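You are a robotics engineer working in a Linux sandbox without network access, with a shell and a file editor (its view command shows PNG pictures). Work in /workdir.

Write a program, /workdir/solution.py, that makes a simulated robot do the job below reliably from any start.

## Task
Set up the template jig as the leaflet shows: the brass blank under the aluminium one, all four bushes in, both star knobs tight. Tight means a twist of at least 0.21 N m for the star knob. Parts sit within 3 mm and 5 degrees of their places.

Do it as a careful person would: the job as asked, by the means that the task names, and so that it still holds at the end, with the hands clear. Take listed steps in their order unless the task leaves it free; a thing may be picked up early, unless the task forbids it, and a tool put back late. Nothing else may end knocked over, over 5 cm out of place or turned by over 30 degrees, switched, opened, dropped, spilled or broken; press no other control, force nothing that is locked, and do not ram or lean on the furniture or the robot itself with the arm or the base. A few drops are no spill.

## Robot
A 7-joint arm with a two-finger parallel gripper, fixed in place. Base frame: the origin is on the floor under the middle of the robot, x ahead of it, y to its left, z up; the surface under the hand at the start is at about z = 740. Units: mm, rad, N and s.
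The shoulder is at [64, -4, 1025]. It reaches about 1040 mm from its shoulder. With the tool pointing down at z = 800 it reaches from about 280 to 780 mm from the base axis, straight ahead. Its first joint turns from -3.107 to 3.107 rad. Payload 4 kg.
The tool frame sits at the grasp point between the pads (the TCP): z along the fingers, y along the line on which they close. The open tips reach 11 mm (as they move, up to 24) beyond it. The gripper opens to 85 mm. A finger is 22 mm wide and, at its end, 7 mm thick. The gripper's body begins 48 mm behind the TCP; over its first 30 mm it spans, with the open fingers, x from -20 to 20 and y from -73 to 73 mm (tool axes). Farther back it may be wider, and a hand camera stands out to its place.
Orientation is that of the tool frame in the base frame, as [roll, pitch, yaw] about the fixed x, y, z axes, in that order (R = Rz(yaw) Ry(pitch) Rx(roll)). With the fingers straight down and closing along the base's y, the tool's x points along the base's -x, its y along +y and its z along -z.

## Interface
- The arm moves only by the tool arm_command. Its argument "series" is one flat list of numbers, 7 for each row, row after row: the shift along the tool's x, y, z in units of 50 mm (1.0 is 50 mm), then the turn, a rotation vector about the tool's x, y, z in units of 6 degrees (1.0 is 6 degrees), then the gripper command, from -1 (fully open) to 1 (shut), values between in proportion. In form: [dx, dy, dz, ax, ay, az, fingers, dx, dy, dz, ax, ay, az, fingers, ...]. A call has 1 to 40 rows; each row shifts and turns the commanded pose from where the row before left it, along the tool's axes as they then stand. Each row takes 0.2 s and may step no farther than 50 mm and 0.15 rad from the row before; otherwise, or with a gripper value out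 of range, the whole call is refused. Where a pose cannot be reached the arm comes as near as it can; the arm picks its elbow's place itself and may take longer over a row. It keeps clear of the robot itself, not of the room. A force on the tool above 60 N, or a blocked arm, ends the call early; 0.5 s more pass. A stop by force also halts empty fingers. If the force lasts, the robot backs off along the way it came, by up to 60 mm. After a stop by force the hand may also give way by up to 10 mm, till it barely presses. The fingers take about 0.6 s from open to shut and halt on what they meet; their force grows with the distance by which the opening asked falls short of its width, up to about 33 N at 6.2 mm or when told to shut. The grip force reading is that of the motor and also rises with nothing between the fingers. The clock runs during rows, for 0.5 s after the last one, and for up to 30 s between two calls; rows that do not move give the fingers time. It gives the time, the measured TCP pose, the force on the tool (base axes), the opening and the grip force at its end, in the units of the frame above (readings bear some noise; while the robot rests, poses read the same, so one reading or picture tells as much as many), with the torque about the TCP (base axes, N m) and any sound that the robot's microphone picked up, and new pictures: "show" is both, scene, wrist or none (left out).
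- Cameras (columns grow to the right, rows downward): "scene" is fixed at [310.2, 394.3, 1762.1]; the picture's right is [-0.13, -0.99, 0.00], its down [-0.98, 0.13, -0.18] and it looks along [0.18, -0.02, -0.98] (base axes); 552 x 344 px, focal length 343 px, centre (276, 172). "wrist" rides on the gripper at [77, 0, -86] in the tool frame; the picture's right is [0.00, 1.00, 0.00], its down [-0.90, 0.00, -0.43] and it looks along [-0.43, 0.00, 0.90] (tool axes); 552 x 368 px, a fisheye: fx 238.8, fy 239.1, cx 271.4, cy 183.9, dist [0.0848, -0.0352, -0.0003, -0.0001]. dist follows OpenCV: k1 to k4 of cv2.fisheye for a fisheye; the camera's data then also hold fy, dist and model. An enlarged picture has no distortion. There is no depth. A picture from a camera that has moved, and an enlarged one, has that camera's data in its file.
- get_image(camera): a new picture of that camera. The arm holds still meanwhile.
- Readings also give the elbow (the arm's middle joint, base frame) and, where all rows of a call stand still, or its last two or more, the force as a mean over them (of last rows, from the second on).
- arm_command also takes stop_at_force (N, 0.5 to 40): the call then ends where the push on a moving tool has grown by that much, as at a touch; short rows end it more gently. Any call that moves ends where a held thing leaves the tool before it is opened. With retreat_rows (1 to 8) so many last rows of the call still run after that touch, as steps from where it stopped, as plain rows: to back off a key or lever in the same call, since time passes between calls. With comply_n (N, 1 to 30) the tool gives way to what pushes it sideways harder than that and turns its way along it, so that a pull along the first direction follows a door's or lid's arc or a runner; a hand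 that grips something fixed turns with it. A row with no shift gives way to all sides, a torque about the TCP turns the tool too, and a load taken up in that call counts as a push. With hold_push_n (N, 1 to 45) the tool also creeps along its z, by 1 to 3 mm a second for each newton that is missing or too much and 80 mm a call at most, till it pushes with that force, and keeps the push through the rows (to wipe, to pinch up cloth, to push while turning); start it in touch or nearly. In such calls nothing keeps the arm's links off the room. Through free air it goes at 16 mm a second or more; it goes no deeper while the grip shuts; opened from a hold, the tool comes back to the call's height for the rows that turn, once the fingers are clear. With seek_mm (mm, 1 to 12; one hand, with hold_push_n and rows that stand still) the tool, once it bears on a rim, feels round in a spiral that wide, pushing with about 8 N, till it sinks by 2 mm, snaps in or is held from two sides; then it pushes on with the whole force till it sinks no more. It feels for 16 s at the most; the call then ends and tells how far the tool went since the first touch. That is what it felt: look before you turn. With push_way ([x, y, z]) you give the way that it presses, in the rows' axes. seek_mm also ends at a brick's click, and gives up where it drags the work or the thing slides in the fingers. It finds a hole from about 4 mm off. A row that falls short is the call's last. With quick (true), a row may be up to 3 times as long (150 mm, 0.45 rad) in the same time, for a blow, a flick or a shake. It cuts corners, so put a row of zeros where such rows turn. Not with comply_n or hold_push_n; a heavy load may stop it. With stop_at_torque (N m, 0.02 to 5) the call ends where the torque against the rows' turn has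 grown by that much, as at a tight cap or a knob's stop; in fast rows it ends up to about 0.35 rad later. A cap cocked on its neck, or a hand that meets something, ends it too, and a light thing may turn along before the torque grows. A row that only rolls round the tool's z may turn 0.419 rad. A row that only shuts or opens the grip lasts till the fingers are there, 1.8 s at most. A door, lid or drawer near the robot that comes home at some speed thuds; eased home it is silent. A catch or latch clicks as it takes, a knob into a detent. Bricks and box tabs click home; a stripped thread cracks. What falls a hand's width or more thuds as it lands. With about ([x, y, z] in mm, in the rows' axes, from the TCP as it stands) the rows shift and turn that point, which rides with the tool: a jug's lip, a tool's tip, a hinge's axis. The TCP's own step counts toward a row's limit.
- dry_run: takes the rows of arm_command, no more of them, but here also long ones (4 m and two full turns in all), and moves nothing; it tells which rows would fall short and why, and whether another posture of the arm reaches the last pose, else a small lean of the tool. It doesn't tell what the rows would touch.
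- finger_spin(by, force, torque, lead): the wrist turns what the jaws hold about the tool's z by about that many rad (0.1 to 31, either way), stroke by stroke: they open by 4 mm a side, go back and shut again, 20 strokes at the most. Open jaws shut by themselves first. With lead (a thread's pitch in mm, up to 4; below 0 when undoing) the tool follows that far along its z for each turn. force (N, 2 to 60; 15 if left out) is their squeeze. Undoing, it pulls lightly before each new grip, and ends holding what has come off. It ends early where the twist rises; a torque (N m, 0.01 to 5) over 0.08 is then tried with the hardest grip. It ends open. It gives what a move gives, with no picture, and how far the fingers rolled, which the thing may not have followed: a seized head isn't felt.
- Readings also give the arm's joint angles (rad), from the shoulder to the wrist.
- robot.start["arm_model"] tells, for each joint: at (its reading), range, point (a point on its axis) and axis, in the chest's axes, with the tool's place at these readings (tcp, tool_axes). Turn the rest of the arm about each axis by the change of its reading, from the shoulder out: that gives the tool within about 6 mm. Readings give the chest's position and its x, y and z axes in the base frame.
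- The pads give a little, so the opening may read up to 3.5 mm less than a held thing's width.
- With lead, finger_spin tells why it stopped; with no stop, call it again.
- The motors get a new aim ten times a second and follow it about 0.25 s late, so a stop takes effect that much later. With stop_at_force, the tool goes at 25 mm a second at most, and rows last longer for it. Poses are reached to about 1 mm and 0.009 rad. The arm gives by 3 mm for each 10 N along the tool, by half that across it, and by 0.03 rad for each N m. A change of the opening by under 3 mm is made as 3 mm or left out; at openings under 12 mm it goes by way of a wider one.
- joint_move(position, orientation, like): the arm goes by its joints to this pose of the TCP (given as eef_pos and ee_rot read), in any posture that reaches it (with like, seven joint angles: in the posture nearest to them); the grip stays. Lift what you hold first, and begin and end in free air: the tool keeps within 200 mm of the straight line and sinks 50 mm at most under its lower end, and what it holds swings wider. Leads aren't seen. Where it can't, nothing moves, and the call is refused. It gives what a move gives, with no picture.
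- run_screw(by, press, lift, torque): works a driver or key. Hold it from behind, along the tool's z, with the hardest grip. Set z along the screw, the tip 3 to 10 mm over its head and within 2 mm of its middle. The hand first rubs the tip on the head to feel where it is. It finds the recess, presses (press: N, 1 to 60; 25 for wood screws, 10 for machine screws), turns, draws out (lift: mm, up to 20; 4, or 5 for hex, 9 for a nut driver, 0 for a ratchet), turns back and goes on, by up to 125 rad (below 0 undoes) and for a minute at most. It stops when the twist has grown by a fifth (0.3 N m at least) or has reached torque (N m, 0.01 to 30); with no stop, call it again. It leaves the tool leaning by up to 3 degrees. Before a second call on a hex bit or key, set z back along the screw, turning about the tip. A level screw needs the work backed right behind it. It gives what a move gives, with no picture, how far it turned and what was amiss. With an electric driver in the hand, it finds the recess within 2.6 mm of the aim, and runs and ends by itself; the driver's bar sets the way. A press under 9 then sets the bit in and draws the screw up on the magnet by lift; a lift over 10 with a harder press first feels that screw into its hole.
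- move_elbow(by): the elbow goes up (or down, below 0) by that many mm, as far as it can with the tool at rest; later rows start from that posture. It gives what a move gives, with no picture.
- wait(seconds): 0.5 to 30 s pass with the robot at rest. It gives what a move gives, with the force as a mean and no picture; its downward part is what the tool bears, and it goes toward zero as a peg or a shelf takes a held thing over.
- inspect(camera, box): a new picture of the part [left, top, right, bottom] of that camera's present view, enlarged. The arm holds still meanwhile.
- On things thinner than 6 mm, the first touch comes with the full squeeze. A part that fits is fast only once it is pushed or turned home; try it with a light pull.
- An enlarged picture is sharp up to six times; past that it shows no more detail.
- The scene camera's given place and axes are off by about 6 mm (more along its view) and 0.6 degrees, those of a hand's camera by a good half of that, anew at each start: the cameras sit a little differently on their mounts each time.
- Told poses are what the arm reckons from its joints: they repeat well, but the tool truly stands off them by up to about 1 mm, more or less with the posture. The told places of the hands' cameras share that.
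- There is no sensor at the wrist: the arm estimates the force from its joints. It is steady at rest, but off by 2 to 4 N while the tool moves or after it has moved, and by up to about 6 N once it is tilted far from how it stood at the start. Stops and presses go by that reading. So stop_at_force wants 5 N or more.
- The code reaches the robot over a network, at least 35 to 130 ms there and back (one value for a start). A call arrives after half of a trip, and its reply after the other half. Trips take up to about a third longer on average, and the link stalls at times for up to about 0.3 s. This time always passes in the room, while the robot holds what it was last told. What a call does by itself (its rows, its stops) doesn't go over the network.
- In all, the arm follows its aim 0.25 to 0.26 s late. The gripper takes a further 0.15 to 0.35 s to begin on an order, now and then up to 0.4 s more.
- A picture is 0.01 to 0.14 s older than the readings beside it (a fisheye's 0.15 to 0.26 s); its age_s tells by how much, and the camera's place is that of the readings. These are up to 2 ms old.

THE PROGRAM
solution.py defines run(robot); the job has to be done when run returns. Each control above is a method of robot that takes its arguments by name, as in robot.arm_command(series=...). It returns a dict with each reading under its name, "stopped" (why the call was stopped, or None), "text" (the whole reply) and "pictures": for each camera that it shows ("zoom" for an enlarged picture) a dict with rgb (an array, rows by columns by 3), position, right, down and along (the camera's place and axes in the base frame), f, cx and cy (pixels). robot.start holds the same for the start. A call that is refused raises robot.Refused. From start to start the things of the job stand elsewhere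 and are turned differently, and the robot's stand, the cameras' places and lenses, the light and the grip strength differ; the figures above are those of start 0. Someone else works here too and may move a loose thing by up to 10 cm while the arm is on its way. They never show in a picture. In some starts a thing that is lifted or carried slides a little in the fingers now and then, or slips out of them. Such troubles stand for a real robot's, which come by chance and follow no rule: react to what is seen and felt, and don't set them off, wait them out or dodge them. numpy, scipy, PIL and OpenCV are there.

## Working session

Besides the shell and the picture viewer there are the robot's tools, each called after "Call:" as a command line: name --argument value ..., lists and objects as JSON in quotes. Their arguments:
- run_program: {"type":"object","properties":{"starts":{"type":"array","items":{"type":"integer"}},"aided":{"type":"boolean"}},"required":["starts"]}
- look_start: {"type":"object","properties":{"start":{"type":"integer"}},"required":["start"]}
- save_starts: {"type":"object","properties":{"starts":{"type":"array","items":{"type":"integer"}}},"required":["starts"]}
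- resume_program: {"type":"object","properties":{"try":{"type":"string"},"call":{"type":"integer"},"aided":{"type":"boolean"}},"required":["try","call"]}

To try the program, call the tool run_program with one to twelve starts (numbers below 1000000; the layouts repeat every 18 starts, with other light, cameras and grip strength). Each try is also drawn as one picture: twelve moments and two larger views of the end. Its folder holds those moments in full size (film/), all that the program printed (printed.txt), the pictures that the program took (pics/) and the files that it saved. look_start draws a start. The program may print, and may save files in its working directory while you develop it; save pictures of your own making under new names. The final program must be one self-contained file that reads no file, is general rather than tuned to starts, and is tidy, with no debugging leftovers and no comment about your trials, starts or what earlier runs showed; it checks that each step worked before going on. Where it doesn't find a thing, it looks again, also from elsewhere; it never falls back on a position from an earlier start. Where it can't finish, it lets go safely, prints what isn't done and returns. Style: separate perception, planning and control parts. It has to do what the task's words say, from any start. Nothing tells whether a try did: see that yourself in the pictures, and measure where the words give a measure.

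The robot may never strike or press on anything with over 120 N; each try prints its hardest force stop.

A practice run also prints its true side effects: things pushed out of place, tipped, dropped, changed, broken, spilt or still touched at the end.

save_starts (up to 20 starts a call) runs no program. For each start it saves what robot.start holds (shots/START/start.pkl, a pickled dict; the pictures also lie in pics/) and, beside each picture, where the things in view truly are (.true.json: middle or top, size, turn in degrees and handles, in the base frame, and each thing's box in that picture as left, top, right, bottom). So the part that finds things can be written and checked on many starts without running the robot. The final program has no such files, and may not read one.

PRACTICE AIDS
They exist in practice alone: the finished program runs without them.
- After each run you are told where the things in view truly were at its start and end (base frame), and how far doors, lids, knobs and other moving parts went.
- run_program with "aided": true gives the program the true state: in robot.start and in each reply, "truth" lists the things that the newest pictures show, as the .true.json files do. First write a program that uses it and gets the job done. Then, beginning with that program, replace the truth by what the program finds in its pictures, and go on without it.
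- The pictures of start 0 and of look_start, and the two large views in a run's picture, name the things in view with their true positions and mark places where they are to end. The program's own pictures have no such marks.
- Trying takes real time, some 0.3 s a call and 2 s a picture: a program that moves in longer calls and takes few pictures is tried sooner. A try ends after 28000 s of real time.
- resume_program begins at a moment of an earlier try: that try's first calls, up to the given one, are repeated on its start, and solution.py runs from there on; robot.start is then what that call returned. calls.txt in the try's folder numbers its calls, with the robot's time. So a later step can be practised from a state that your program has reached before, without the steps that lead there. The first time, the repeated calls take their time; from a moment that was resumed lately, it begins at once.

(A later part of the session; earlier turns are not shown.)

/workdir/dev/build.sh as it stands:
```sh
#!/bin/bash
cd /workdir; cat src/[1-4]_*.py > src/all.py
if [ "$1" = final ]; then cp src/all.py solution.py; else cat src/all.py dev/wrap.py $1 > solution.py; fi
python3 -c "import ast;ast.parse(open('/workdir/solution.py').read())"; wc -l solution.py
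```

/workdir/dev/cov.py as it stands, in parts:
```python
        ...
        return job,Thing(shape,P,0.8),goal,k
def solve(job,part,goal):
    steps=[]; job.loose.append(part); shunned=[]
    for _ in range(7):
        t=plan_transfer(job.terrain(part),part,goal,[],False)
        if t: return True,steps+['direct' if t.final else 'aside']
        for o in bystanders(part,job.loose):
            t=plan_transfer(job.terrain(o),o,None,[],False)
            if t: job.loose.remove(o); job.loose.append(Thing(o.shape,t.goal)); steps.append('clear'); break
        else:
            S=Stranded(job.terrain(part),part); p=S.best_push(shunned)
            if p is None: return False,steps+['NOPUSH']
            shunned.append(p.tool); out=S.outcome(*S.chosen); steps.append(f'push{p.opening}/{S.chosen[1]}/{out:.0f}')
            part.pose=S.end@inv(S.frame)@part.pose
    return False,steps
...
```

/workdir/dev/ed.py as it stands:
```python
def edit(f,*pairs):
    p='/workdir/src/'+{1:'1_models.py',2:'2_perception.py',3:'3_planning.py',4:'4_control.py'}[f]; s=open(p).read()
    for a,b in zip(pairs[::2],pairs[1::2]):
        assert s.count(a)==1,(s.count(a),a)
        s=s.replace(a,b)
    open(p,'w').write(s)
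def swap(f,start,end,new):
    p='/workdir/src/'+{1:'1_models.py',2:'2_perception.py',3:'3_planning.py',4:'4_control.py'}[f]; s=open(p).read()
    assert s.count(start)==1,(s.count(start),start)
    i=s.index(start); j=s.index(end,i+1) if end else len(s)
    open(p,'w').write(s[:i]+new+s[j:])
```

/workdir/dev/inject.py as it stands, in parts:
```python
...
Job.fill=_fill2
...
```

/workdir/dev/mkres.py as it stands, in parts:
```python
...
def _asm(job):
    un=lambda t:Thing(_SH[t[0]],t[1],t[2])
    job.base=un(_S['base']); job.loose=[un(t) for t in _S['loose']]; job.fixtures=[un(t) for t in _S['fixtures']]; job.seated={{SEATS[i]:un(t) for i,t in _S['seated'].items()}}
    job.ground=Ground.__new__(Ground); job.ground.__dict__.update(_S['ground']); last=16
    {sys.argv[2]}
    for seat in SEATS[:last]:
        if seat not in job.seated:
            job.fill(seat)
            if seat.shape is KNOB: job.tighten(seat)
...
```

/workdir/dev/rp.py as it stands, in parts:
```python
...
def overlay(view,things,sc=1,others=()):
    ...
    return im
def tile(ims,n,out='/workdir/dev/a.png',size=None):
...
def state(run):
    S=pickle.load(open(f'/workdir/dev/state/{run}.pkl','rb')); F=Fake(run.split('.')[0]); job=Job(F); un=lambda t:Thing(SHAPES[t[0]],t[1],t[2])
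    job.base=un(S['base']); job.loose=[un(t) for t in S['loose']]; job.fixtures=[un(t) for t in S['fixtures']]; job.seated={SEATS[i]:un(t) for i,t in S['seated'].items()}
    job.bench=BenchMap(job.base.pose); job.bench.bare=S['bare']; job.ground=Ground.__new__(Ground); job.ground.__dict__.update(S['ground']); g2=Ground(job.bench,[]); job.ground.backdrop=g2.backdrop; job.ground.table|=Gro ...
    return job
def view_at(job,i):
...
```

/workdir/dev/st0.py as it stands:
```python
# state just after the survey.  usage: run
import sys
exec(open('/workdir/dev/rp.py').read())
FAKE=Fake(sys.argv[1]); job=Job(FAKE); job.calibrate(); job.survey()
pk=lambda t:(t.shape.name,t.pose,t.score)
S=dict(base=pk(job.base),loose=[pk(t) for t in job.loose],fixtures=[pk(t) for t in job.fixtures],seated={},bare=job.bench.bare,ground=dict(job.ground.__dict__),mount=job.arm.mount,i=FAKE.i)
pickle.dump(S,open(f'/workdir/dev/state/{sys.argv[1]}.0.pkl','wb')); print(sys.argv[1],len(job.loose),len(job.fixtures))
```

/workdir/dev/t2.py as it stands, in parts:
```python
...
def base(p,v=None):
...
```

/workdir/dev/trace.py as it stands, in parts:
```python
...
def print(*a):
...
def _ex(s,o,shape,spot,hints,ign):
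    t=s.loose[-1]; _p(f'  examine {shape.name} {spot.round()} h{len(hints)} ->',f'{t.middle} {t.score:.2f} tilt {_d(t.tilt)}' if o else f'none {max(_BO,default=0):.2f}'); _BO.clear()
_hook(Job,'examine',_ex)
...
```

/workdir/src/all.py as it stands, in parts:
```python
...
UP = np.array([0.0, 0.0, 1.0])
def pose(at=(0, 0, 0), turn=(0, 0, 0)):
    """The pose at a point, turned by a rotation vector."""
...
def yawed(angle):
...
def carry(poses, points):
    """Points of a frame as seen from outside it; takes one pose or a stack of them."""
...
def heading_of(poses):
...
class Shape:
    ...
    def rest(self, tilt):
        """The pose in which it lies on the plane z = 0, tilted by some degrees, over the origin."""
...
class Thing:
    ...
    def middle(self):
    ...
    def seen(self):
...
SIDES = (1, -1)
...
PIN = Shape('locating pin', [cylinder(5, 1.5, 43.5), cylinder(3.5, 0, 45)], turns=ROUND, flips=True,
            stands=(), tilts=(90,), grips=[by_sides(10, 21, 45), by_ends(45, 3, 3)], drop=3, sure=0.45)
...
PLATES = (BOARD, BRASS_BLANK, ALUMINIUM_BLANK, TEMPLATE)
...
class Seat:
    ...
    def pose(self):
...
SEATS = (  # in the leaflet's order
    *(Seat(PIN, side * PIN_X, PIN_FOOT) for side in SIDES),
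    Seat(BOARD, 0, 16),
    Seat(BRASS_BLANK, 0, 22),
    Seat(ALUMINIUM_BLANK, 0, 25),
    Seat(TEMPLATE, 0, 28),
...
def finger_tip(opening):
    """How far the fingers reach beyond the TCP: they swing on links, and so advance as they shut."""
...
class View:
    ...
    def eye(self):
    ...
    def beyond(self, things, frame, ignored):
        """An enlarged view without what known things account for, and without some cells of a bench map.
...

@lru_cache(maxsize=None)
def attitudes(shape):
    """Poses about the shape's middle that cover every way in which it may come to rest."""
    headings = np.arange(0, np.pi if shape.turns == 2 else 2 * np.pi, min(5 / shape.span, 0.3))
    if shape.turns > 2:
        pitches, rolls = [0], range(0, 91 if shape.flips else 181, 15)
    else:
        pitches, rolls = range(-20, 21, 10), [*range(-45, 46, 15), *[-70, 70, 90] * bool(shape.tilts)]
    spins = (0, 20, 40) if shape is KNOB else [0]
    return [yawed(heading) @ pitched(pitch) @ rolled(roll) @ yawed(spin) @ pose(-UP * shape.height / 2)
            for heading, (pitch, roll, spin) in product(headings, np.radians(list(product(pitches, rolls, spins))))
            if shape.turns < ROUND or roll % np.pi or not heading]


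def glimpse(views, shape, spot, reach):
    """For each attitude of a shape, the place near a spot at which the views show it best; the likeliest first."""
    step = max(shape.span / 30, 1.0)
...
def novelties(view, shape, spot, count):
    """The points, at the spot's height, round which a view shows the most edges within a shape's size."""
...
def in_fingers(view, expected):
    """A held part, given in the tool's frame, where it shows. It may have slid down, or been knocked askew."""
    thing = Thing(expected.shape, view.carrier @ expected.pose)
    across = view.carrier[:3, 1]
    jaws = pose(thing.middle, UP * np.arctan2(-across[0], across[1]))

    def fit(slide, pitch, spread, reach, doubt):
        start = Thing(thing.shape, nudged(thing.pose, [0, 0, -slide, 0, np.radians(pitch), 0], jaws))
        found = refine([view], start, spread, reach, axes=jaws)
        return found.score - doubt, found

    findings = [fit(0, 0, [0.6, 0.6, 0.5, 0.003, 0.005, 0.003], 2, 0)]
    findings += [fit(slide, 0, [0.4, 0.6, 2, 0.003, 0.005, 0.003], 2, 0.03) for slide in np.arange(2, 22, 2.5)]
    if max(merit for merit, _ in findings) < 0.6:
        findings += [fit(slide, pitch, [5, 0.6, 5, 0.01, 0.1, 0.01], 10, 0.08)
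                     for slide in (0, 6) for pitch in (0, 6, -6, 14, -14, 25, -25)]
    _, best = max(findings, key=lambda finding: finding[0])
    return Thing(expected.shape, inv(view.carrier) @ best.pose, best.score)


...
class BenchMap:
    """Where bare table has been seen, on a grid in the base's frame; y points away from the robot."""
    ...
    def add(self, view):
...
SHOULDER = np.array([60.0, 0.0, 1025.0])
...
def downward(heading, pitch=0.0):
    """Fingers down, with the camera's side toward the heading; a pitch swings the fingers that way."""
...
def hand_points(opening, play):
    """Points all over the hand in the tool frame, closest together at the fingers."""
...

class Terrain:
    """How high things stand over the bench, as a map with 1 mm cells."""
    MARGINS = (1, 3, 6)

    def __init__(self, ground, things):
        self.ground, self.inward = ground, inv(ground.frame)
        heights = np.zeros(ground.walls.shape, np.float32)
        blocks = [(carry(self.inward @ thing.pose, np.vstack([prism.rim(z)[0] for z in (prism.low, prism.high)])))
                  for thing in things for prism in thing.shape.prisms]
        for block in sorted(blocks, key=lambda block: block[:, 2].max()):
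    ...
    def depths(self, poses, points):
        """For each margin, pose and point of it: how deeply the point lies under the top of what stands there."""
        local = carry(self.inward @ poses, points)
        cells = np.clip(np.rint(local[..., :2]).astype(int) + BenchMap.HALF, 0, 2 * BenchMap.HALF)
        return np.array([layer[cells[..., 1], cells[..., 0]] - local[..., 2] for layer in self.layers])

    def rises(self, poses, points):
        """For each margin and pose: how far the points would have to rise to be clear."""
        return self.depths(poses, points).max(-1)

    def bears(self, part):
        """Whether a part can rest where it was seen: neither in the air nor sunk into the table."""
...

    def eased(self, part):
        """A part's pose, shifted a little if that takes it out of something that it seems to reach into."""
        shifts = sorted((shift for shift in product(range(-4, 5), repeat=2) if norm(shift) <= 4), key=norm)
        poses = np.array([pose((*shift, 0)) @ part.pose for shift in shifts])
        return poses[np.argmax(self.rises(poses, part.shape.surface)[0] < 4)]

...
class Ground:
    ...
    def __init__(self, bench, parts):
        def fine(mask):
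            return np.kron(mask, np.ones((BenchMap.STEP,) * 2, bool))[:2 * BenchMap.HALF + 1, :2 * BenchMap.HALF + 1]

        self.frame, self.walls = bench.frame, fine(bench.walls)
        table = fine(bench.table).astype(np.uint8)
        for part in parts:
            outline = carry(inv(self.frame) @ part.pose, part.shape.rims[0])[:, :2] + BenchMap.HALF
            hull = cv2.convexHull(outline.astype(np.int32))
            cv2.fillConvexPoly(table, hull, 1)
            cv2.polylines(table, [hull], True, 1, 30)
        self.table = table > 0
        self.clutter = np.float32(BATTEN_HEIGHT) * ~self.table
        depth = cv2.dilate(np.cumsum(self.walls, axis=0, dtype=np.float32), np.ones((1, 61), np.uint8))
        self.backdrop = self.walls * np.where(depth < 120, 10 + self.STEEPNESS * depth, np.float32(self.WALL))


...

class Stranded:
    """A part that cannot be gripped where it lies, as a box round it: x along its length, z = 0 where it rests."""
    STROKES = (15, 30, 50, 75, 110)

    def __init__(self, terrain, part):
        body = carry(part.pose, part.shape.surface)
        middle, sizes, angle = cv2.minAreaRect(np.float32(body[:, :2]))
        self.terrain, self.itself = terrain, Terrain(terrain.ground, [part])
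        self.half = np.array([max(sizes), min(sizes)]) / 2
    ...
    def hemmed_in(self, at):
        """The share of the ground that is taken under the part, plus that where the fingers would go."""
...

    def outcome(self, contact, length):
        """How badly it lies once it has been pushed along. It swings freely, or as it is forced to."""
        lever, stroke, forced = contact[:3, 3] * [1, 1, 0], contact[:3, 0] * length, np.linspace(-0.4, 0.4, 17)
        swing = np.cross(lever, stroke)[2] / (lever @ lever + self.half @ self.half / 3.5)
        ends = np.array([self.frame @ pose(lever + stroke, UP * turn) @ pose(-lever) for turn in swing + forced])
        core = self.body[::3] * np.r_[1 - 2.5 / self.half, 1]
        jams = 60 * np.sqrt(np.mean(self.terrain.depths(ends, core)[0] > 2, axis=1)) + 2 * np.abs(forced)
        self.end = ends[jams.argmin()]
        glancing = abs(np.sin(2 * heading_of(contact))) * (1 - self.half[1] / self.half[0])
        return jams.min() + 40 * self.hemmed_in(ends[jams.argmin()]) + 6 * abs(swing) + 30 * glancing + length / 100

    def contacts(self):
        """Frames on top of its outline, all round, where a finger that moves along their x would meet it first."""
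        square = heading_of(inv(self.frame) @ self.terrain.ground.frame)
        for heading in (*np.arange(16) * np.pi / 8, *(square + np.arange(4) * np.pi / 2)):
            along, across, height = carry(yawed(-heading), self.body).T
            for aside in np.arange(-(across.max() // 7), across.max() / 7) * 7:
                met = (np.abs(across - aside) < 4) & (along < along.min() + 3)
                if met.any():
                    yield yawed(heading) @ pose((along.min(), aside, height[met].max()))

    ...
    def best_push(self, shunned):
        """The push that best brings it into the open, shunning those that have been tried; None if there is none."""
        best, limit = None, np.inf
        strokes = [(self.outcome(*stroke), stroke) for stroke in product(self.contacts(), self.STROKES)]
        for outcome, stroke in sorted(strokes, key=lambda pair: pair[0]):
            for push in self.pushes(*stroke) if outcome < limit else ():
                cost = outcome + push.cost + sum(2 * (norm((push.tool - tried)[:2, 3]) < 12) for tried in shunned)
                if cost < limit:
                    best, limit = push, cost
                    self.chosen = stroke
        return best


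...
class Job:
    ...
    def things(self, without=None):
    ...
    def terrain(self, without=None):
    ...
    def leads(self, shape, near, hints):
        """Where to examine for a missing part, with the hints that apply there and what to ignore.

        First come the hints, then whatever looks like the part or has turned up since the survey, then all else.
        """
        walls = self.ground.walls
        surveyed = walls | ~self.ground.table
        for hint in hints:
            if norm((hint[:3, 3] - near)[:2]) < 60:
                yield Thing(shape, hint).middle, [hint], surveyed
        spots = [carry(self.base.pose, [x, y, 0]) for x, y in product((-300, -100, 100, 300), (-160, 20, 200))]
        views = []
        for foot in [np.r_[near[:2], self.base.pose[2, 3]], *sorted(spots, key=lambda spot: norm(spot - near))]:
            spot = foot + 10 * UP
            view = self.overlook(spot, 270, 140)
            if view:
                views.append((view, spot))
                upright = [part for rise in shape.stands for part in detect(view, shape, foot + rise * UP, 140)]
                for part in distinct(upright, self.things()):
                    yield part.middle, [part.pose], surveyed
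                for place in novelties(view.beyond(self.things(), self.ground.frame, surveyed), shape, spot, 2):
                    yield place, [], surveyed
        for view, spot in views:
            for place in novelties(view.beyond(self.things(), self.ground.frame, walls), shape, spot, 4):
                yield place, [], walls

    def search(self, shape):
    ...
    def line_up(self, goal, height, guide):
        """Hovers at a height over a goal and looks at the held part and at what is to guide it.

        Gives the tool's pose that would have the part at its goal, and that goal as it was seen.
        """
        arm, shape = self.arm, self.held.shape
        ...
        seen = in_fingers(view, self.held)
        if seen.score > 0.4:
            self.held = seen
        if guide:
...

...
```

```bash
cd /workdir; sed -i "s|    t=s.loose\[-1\]; _p(f'  examine|    t=s.loose[-1] if o else None; _p(f'  examine|" dev/trace.py; python3 dev/st.py 043_start124 571 | tail -1; cat > /tmp/e.py <<'E'
exec(open('/workdir/dev/rp.py').read())
job=state('043_start124')
ids=[i for i in range(572,594) if job.log[i][0]=='inspect']; print(ids)
V=[view_at(job,i) for i in ids]
tile([overlay(v,list(job.seated.values())[-4:]) if 0 else v.rgb[...,::-1] for v in V[:6]],3,size=500)
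E
python3 /tmp/e.py
```

```text
log ended 572
[573, 575, 577, 579, 581, 583, 585, 587, 589, 591, 593]
```

View /workdir/dev/a.png

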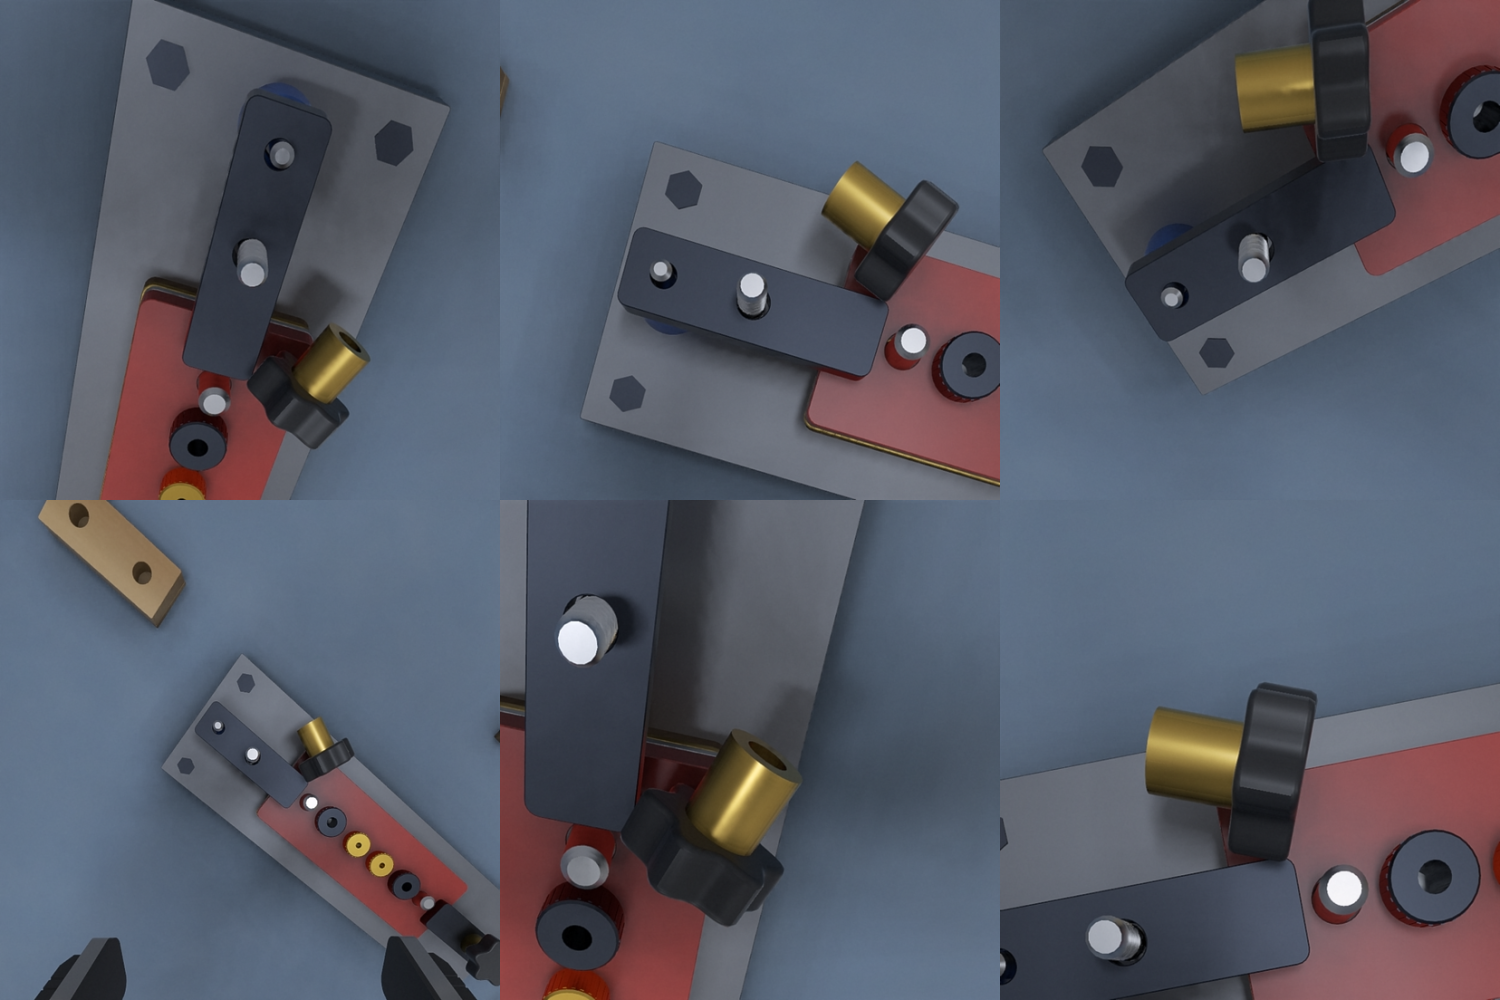

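```bash
cd /workdir; python3 - <<'E'
exec(open('dev/ed.py').read())
edit(3,'''    def eased(self, part):''','''    def perch(self, eye, point):
        """Where a part would lie that shows in line with a point near the table: there, or on top of something."""
        ray = point + np.outer(np.arange(-3, 48, 3), (eye - point) / (eye - point)[2])
        depths = self.depths(np.eye(4)[None], ray)[:, 0]
        borne = ((-17 < depths) & (depths < -5)).any(0)
        return ray[borne].mean(0) if borne.any() else point

    def eased(self, part):''')
swap(3,"@lru_cache(maxsize=None)\ndef pushing_hands","class Stranded",'''@lru_cache(maxsize=None)
def pushing_hands(opening):
    """Tool poses that have one finger's tip, or both if they are shut, on z = 0 and just short of x = 0."""
    leans = [np.eye(4)] + [tilted(side * 0.55) for tilted in (rolled, pitched) for side in SIDES if not opening]
    tools = []
    for lean, side, quarter in product(leans, SIDES if opening else [0], range(4)):
        tool = lean @ downward(quarter * np.pi / 2) @ pose((0, side * (opening + 7) / 2, -finger_tip(opening)))
        points = carry(tool, hand_points(opening, 0))
        x, y, z = points[norm(points, axis=1) < 25].T
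        edge = y[z < z.min() + 1]
        tools += [pose((-x.max() - 4, -touching, -z.min())) @ tool
                  for touching in np.linspace(edge.min() + 3, edge.max() - 3, 3 if np.ptp(edge) > 10 else 1)]
    return np.array(tools)


''')
edit(4,"""                for place in novelties(view.beyond(self.things(), self.ground.frame, surveyed), shape, spot, 2):
                    yield place, [], surveyed
        for view, spot in views:
            for place in novelties(view.beyond(self.things(), self.ground.frame, walls), shape, spot, 4):
                yield place, [], walls
""","""                yield from unexplained(view, spot, surveyed, 2)
        for view, spot in views:
            yield from unexplained(view, spot, walls, 4)
""",'''        walls = self.ground.walls
        surveyed =''','''        def unexplained(view, spot, ignored, count):
            places = novelties(view.beyond(self.things(), self.ground.frame, ignored), shape, spot, count)
            return [(self.terrain().perch(view.eye, place), [], ignored) for place in places]

        walls = self.ground.walls
        surveyed =''')
E
export OMP_NUM_THREADS=1; (for s in 4148 2020 3006; do python3 dev/cov.py $s 1; done > /tmp/o1 &) ; python3 dev/cov.py 4202 1; cat /tmp/o1; python3 dev/mkres.py 043_start124 'job.lost[KNOB]=(np.array([501,360,830.]),[job.base.pose@SEATS[15].pose]); job.tight.add(SEATS[14])'
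```

```text
BAD 4202 13 strap clamp [-346.  128.   11.] 90 push0/15/3 push0/15/3 push0/15/2 push0/15/21 push0/15/3 push0/15/25 push0/15/24 300s
BAD 4148 7 small bush [203. 319.   9.] 0 NOPUSH 7s
ok  2020 7 small bush [-103.  -12.   24.] 90 push84/15/14 aside 12s
ok  3006 0 locating pin [42. 59.  5.] 90 push0/15/14 aside 11s
1961 solution.py
```

Call:
resume_program --try "043_start124" --call 571

```text
start 124: the program ran to its end; ended at 2148 s after 91 calls; force stops 0; side effects: none; picture: runs/044_start124/film.png
truly, at the start (base frame, mm): locating pin middle [541.0, 478.0, 766.0], turned -90.0 degrees; brown backing board middle [658.0, 190.0, 755.0], turned -90.0 degrees; brass blank middle [486.0, 5.0, 753.0], turned -90.0 degrees; long aluminium blank middle [658.0, 5.0, 753.0], turned -90.0 degrees; red drill template middle [572.0, 5.0, 756.0], turned -90.0 degrees; large drill bush middle [343.0, 496.0, 749.0], turned 140.0 degrees; small drill bush middle [339.0, 407.0, 749.0], turned 116.0 degrees; small drill bush middle [372.0, 171.0, 749.0], turned 98.0 degrees; large drill bush middle [643.0, 448.0, 749.0], turned 4.0 degrees; blue heel spacer middle [409.0, 313.0, 750.0], turned 155.0 degrees; strap clamp middle [714.0, 518.0, 745.0], turned -172.0 degrees; blue heel spacer middle [424.0, 255.0, 750.0], turned -146.0 degrees; strap clamp middle [546.0, 589.0, 745.0], turned -150.0 degrees; star knob middle [437.0, 178.0, 754.0], turned -79.0 degrees; star knob middle [634.0, 347.0, 754.0], turned 72.0 degrees
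truly, at the end (base frame, mm): locating pin middle [502.0, 313.0, 767.0], turned -86.0 degrees; locating pin middle [502.0, 207.0, 767.0], turned -86.0 degrees; brown backing board middle [501.0, 260.0, 759.0], turned -90.0 degrees; brass blank middle [501.0, 261.0, 763.0], turned -90.0 degrees; long aluminium blank middle [502.0, 261.0, 766.0], turned -90.0 degrees; red drill template middle [502.0, 261.0, 772.0], turned -90.0 degrees; large drill bush middle [502.0, 295.0, 777.0], turned 137.0 degrees; small drill bush middle [502.0, 250.0, 777.0], turned 118.0 degrees; small drill bush middle [502.0, 271.0, 777.0], turned 137.0 degrees; large drill bush middle [502.0, 226.0, 777.0], turned 17.0 degrees; blue heel spacer middle [501.0, 386.0, 766.0], turned 157.0 degrees; strap clamp middle [501.0, 359.0, 781.0], turned 90.0 degrees; strap clamp middle [501.0, 160.0, 781.0], turned -90.0 degrees; star knob middle [501.0, 160.0, 801.0], turned -130.0 degrees; star knob middle [501.0, 360.0, 801.0], turned 167.0 degrees; template jig leaflet middle [840.0, 179.0, 873.0], turned -90.0 degrees
Trying again: the star knob did not stay as it was put.
The jig is set up and both knobs are tight.
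calls 92 real 316 cpu 89
```

```bash
cd /workdir; cut -c1-170 runs/044_start124/trace.txt | head -40
```

```text
#6   examine star knob [501. 360. 808.] h1 -> none 0.34
#8   overlook [501. 360. 750.] True
#14   examine star knob [531. 329. 777.] h0 -> [530.35 331.92 789.8 ] 0.63 tilt 89.9
#14   searched; truth []
#16 PICK star knob at [530.04 332.27 789.88] tilt 89.9 cost 7.4 lean 51.1/48.0 play 6.0 short 0.0  sight 0.57
#22   hand 0.41 off [-13.53  -1.6    2.23] [ 0.   2.3 -0. ] guide 0.28 [0.24 0.02]
#28   down [-5.23  5.9  -5.47] of 14.5 F [-14.3, 6.7, 22.1] 
#32 Trying again: the star knob did not stay as it was put.
#39   examine star knob [501. 360. 807.] h1 -> none 0.33
#41   overlook [501. 360. 750.] True
#47   examine star knob [466. 388. 754.] h1 -> [465.48 387.75 770.49] 0.81 tilt 180.0
#47   searched; truth []
#49 PICK star knob at [466.52 388.11 770.28] tilt 180.0 cost 12.2 lean 36.0/54.0 play 6.0 short 1.2 ASIDE sight 0.75
#55   hand 0.69 off [-0.23  0.4  -0.4 ] [ 0.  -0.1 -0. ] guide 0.23 [0. 0.]
#57   down [0.85 0.13 0.78] of 5.5 F [1.4, 0.6, 3.6] 
#61   back 0.66 off [ 0.94  0.31 -0.08] [-0.  -0.   0.3]
#64 PICK star knob at [317.3  451.13 754.25] tilt 90.0 cost 8.4 lean 30.0/60.0 play 6.0 short 0.0  sight 0.64
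#70   hand 0.61 off [0.48 0.11 0.68] [-0.   0.2  0. ] guide 0.34 [-0.3   0.28]
#73   down [-0.3   0.18  0.11] of 14.5 F [-1.6, 3.4, 4.0] 
#77   back 0.73 off [-0.15 -0.44  0.04] [ 0.1  0.  -1.1]
#80   spin [501.1 360.3 830.6] 15.708 None
#81   spin [501.6 360.2 828.5] 15.708 None
#82   spin [501.1 359.8 827. ] 6.946 the twist at the wrist rose to the torque asked fo
#86   knob 0.76 off [ 0.25 -0.38 -0.04]
#89   regain [ 0.57  0.78 -0.21  1.25  0.15  1.14  0.04] -> [ 0.45  0.37 -0.11  1.68  0.05  1.1  -0.05]
#91 The jig is set up and both knobs are tight.
#91 calls 92 real 316 cpu 89
```

```bash
cd /workdir; cat > /tmp/e.py <<'E'
exec(open('/workdir/dev/rp.py').read())
job=state('043_start124'); job.log=pickle.load(open('/workdir/runs/044_start124/log.pkl','rb'))
V=[view_at(job,i) for i in (16,22)]
print([ (i,job.log[i][2]['opening']) for i in range(17,31) if 'opening' in job.log[i][2]])
tile([v.rgb[...,::-1] for v in V],2,size=600)
E
python3 /tmp/e.py; grep -h " hand " runs/03[4-9]*/trace.txt runs/04*/trace.txt | tr -d '[]' | awk '{d=sqrt($5*$5+$6*$6+$7*$7); if ($3<0.5 || d>3) print}' | cut -c1-90 | sort -k3 | head -60
```

```text
[(17, 41.8), (18, 41.8), (19, 31.7), (20, 31.7), (21, 31.7), (23, 29.5), (24, 29.5), (25, 29.2), (26, 29.2), (27, 29.5), (28, 29.2), (29, 36.0), (30, 36.0)]
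#76   hand 0.39 off -0.07  0.77 -0.01 -0.  -0.1  0.  guide 0.37 0. 0.
#22   hand 0.41 off -13.53  -1.6    2.23  0.   2.3 -0.  guide 0.28 0.24 0.02
#65   hand 0.45 off 1.41 0.39 0.02  0. -0. -0. guide 0.34 0. 0.
#267   hand 0.49 off -0.1   0.16  0.67 -0.   0.1  0.  guide 0.34  0.44 -1.3 
#62   hand 0.49 off -0.35 -0.01 -0.08  0.  -0.1  0.1 guide 0.37 0. 0.
#66   hand 0.69 off  3.59  0.04 -2.31 -0.2  2.9  0.2 guide 0.60 -0.12  0.36
#296   hand 0.70 off -1.37  0.25  3.28 -0.   1.8 -0.1 guide 0.49 -0.22 -0.52
#281   hand 0.75 off -6.02  0.27  7.46 -0.   0.1  0.  guide 0.54 -0.58  0.03
#70   hand 0.77 off 0.17 0.12 5.55  0.   0.2 -0.2 guide 0.20 0. 0.
#230   hand 0.77 off 0.46 0.23 3.39 -0.   1.9 -0.  guide 0.51 -0.11 -0.53
#172   hand 0.81 off 0.18 0.1  4.66 -0.  -0.1  0.  guide 0.64 -0.33 -0.82
#339   hand 0.83 off -0.01 -0.08  3.52 -0.  -0.1 -0.  guide 0.77 0. 0.
```

View /workdir/dev/a.png

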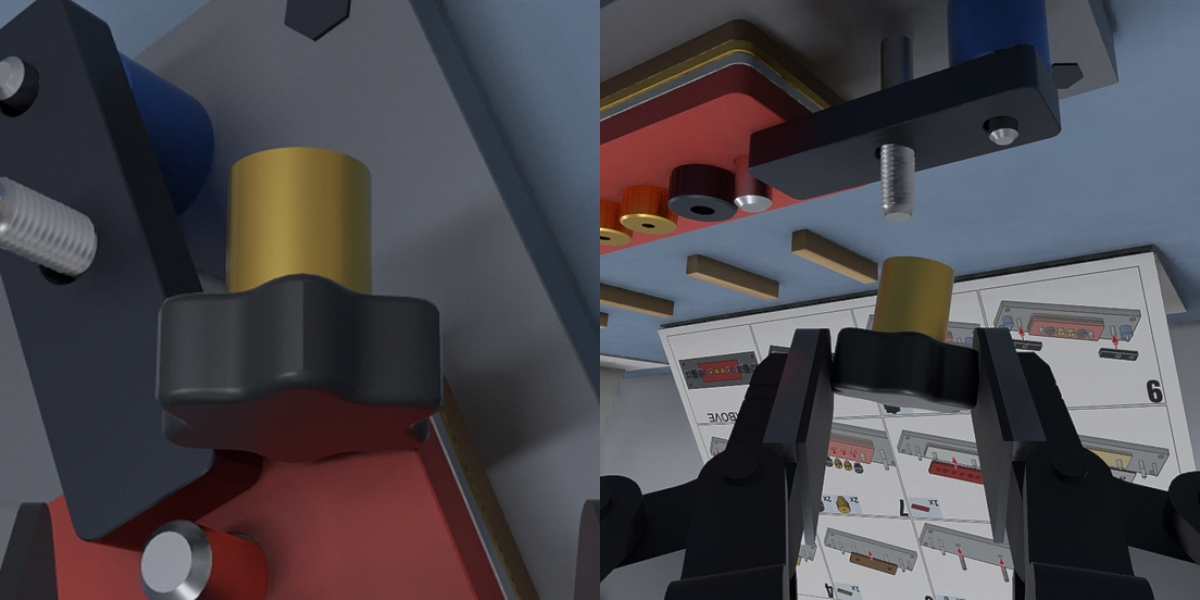

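```bash
cd /workdir; python3 - <<'E'
exec(open('dev/ed.py').read())
edit(2,"[5, 0.6, 5, 0.01, 0.1, 0.01], 10, 0.08)","[5, 0.6, 5, 0.05, 0.1, 0.1], 10, 0.08)")
edit(4,"if seen.score > 0.4:\n            self.held","if seen.score > 0.5:\n            self.held")
edit(3,"""        self.table = table > 0
""","""        self.table = table > 0
        self.from_walls = cv2.distanceTransform((~self.walls).astype(np.uint8), cv2.DIST_L2, 5)
""","""        local = carry(self.inward @ poses, points)
        cells = np.clip(np.rint(local[..., :2]).astype(int) + BenchMap.HALF, 0, 2 * BenchMap.HALF)
        return np.array([layer[cells[..., 1], cells[..., 0]] - local[..., 2] for layer in self.layers])
""","""        local = carry(self.inward @ poses, points)
        cells = cells_of(local)
        return np.array([layer[cells] - local[..., 2] for layer in self.layers])

    def remoteness(self, point):
        \"\"\"How hard the walls and the arm's reach make it to get at a point from all sides.\"\"\"
        return (max(110 - self.ground.from_walls[cells_of(carry(self.inward, point))], 0)
                + max(abs(norm((point - SHOULDER)[:2]) - 500) - 150, 0))
""",'''class Terrain:
''','''def cells_of(points):
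    """The rows and columns of a map with 1 mm cells at points of the base's frame."""
    cells = np.clip(np.rint(points[..., :2]).astype(int) + BenchMap.HALF, 0, 2 * BenchMap.HALF)
    return cells[..., 1], cells[..., 0]


class Terrain:
''',"""        self.end = ends[jams.argmin()]
""","""        end = self.end = ends[jams.argmin()]
""","""        return jams.min() + 40 * self.hemmed_in(ends[jams.argmin()]) + 6 * abs(swing) + 30 * glancing + length / 100
""","""        return (jams.min() + 40 * self.hemmed_in(end) + 0.3 * self.terrain.remoteness(end[:3, 3])
                + 6 * abs(swing) + 30 * glancing + length / 100)
""")
E
sed -i "s|job.ground.backdrop=g2.backdrop;|job.ground.backdrop=g2.backdrop; job.ground.from_walls=g2.from_walls;|" dev/rp.py
sed -i "s|job.ground.__dict__.update(_S\['ground'\]); last=16|job.ground.__dict__.update(_S['ground']); job.ground.from_walls=cv2.distanceTransform((~job.ground.walls).astype(np.uint8), cv2.DIST_L2, 5); last=16|" dev/mkres.py
export OMP_NUM_THREADS=1; (for r in 043_start117 043_start122 043_start123 043_start124 043_start125 043_start126 035_start109; do python3 dev/st0.py $r; done > /tmp/o1 2>&1 &); python3 dev/cov.py 4202 1; python3 dev/cov.py 4148 1; sleep 100; cat /tmp/o1
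```

```text
ok  4202 13 strap clamp [-346.  128.   11.] 90 push0/110/59 aside 72s
BAD 4148 7 small bush [203. 319.   9.] 0 NOPUSH 6s
043_start117 16 6
043_start122 16 6
043_start123 16 6
043_start124 16 6
043_start125 16 6
043_start126 16 6
035_start109 16 6
```

```bash
cd /workdir; cat > dev/cov2.py <<'E'
# parts that fall back, toppled, near their far or wall-side first places.  usage: half(0/1)
import sys,os
__name__='x'; exec(open('/workdir/dev/cov.py').read())
runs=sorted(os.path.basename(f)[:-4] for f in glob.glob('/workdir/dev/state/*.0.pkl'))
for run in runs[int(sys.argv[1])::2]:
    job=state(run); loose=list(job.loose); rng=np.random.default_rng(int(run[-5:-2]))
    for p in loose:
        if p.shape in PLATES or p.shape is PIN: continue
        rem=job.terrain().remoteness(p.middle)
        if rem<70: continue
        for tilt in list(p.shape.tilts)*2:
            job.loose=[t for t in loose if t is not p]; T=job.terrain()
            for _ in range(50):
                P=pose((*(p.middle[:2]+rng.normal(0,10,2)),job.base.pose[2,3]))@yawed(rng.uniform(-3.14,3.14))@p.shape.rest(tilt)
                if T.rises(P[None],p.shape.surface)[0,0]<1: break
            else: continue
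            seat=next(s for s in SEATS if s.shape is p.shape); t0=time.time(); part=Thing(p.shape,P,.8); at=carry(inv(job.base.pose),part.middle).round()
            good,steps=solve(job,part,job.base.pose@seat.pose)
            print('ok ' if good else 'BAD',run,p.shape.name,at,f'rem {rem:.0f} tilt {tilt} yaw {np.degrees(heading_of(inv(job.base.pose)@P)):.0f}',*steps,f'{time.time()-t0:.0f}s',flush=True)
        job.loose=list(loose)
E
export OMP_NUM_THREADS=1; (timeout 1700 python3 dev/cov2.py 0 > /tmp/cov0.txt 2>&1 &) ; timeout 1700 python3 dev/cov2.py 1 > /tmp/cov1.txt 2>&1; sleep 60; cat /tmp/cov[01].txt | wc -l; cat /tmp/cov[01].txt | grep -E "BAD|push|clear|Error|line"
```

```text
Still running in the background as job /tmp/bash_jobs.1000/6803eb2f8649 (pid 9230).
```

```bash
cd /workdir; sleep 120; pgrep -f cov2; cat /tmp/cov[01].txt | wc -l; cat /tmp/cov[01].txt | grep -E "BAD|push|clear|Error|line"; cat /tmp/cov[01].txt | cut -d' ' -f3-12 | sed 's/\[.*\]//' | awk '{print $1,$2,$3}' | uniq -c
```

```text
9234
9236
197
ok  035_start109.0 large bush [-246.   75.    9.] rem 88 tilt 66 yaw -124 push0/110/11 direct 5s
ok  038_start115.0 small bush [244. 296.   8.] rem 252 tilt 66 yaw 98 push0/30/69 push0/15/69 push0/15/76 direct 16s
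ok  038_start118.0 star knob [-338.  120.   13.] rem 269 tilt 69 yaw -64 push0/15/80 push0/15/83 push0/110/88 direct 28s
ok  038_start128.0 large bush [-344.   46.    9.] rem 141 tilt 66 yaw -4 push0/110/16 direct 7s
ok  038_start112.0 star knob [-333.   60.   15.] rem 171 tilt 90 yaw -154 push0/75/44 aside 14s
ok  038_start121.0 heel spacer [-349.  147.   11.] rem 224 tilt 90 yaw -164 push0/75/65 aside 11s
BAD 043_start122.0 star knob [-337.  215.   15.] rem 279 tilt 90 yaw -151 push0/15/100 NOPUSH 16s
     12 035_start109.0 large bush
      6 035_start109.0 star knob
      4 038_start113.0 strap clamp
      6 038_start113.0 star knob
      2 038_start113.0 heel spacer
      4 038_start115.0 strap clamp
      6 038_start115.0 small bush
      2 038_start115.0 heel spacer
      2 038_start118.0 strap clamp
     12 038_start118.0 star knob
      6 038_start118.0 large bush
      4 038_start120.0 strap clamp
      6 038_start120.0 large bush
      6 038_start120.0 star knob
      2 038_start128.0 strap clamp
      2 038_start128.0 heel spacer
      6 038_start128.0 large bush
      6 038_start128.0 small bush
      2 038_start128.0 strap clamp
      2 043_start117.0 heel spacer
      6 043_start117.0 large bush
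      2 043_start117.0 strap clamp
      2 043_start123.0 strap clamp
      5 043_start123.0 star knob
      2 038_start112.0 heel spacer
      6 038_start112.0 star knob
      6 038_start112.0 large bush
      2 038_start114.0 heel spacer
      2 038_start114.0 strap clamp
      2 038_start116.0 strap clamp
      6 038_start116.0 small bush
      6 038_start116.0 star knob
      2 038_start116.0 strap clamp
      2 038_start119.0 strap clamp
      6 038_start119.0 star knob
      2 038_start121.0 heel spacer
      6 038_start121.0 small bush
      6 038_start121.0 star knob
      2 038_start129.0 heel spacer
      6 038_start129.0 large bush
      2 043_start122.0 strap clamp
      4 043_start122.0 star knob
      1 star knob rem
      1 043_start122.0 star knob
      2 043_start124.0 strap clamp
      6 043_start124.0 large bush
      2 043_start124.0 strap clamp
      2 043_start126.0 heel spacer
```

```bash
cd /workdir; pkill -f cov2; python3 - <<'E'
exec(open('dev/ed.py').read())
swap(3,"    def outcome(self, contact, length):","    def contacts(self):",'''    def pushed(self, contact, length):
        """Where a stroke leaves it, and how doubtful that is. It swings freely, or as it is forced to."""
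        lever, stroke, forced = contact[:3, 3] * [1, 1, 0], contact[:3, 0] * length, np.linspace(-0.4, 0.4, 17)
        swing = np.cross(lever, stroke)[2] / (lever @ lever + self.half @ self.half / 3.5)
        ends = np.array([self.frame @ pose(lever + stroke, UP * turn) @ pose(-lever) for turn in swing + forced])
        core = self.body[::3] * np.r_[1 - 2.5 / self.half, 1]
        jams = 60 * np.sqrt(np.mean(self.terrain.depths(ends, core)[0] > 2, axis=1)) + 2 * np.abs(forced)
        glancing = abs(np.sin(2 * heading_of(contact))) * (1 - self.half[1] / self.half[0])
        return ends[jams.argmin()], jams.min() + 6 * abs(swing) + 30 * glancing

    def outcome(self, contact, length):
        """How badly it may lie after a stroke."""
        end, doubt = self.pushed(contact, length)
        return doubt + 40 * self.hemmed_in(end) + 0.3 * self.terrain.remoteness(end[:3, 3]) + length / 100

''')
edit(3,"                    self.chosen = stroke\n","")
s=open('dev/cov.py').read()
s=s.replace("def solve(","""_ps=Stranded.pushes
def _ps2(s,*st):
    for p in _ps(s,*st): p.st=st; yield p
Stranded.pushes=_ps2
def solve(""").replace("S.chosen","p.st").replace("S.end@","S.pushed(*p.st)[0]@")
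open('dev/cov.py','w').write(s)
E
python3 dev/cov.py 2020 1; dev/build.sh final; awk 'length>120{print FILENAME":"FNR": "length}' solution.py; python3 -m pyflakes solution.py 2>&1 | head; python3 - <<'E'
import re,ast
s=open('/workdir/solution.py').read(); t=ast.parse(s)
names=set()
for n in ast.walk(t):
    if isinstance(n,(ast.FunctionDef,ast.ClassDef)): names.add(n.name)
    if isinstance(n,ast.Name) and isinstance(n.ctx,ast.Store): names.add(n.id)
    if isinstance(n,ast.Attribute) and isinstance(n.ctx,ast.Store): names.add(n.attr)
    if isinstance(n,ast.arg): names.add(n.arg)
print([n for n in names if len(re.findall(r'\b'+n+r'\b',s))<2])
E
sed -i 's/^SEED=2/SEED=3/' dev/inject.py; dev/build.sh "dev/trace.py dev/inject.py"; cp src/all.py dev/vers/045_all.py
```

```text
ok  2020 7 small bush [-103.  -12.   24.] 90 push84/15/14 aside 11s
1887 solution.py
python3.13: No module named pyflakes
[]
1993 solution.py
```

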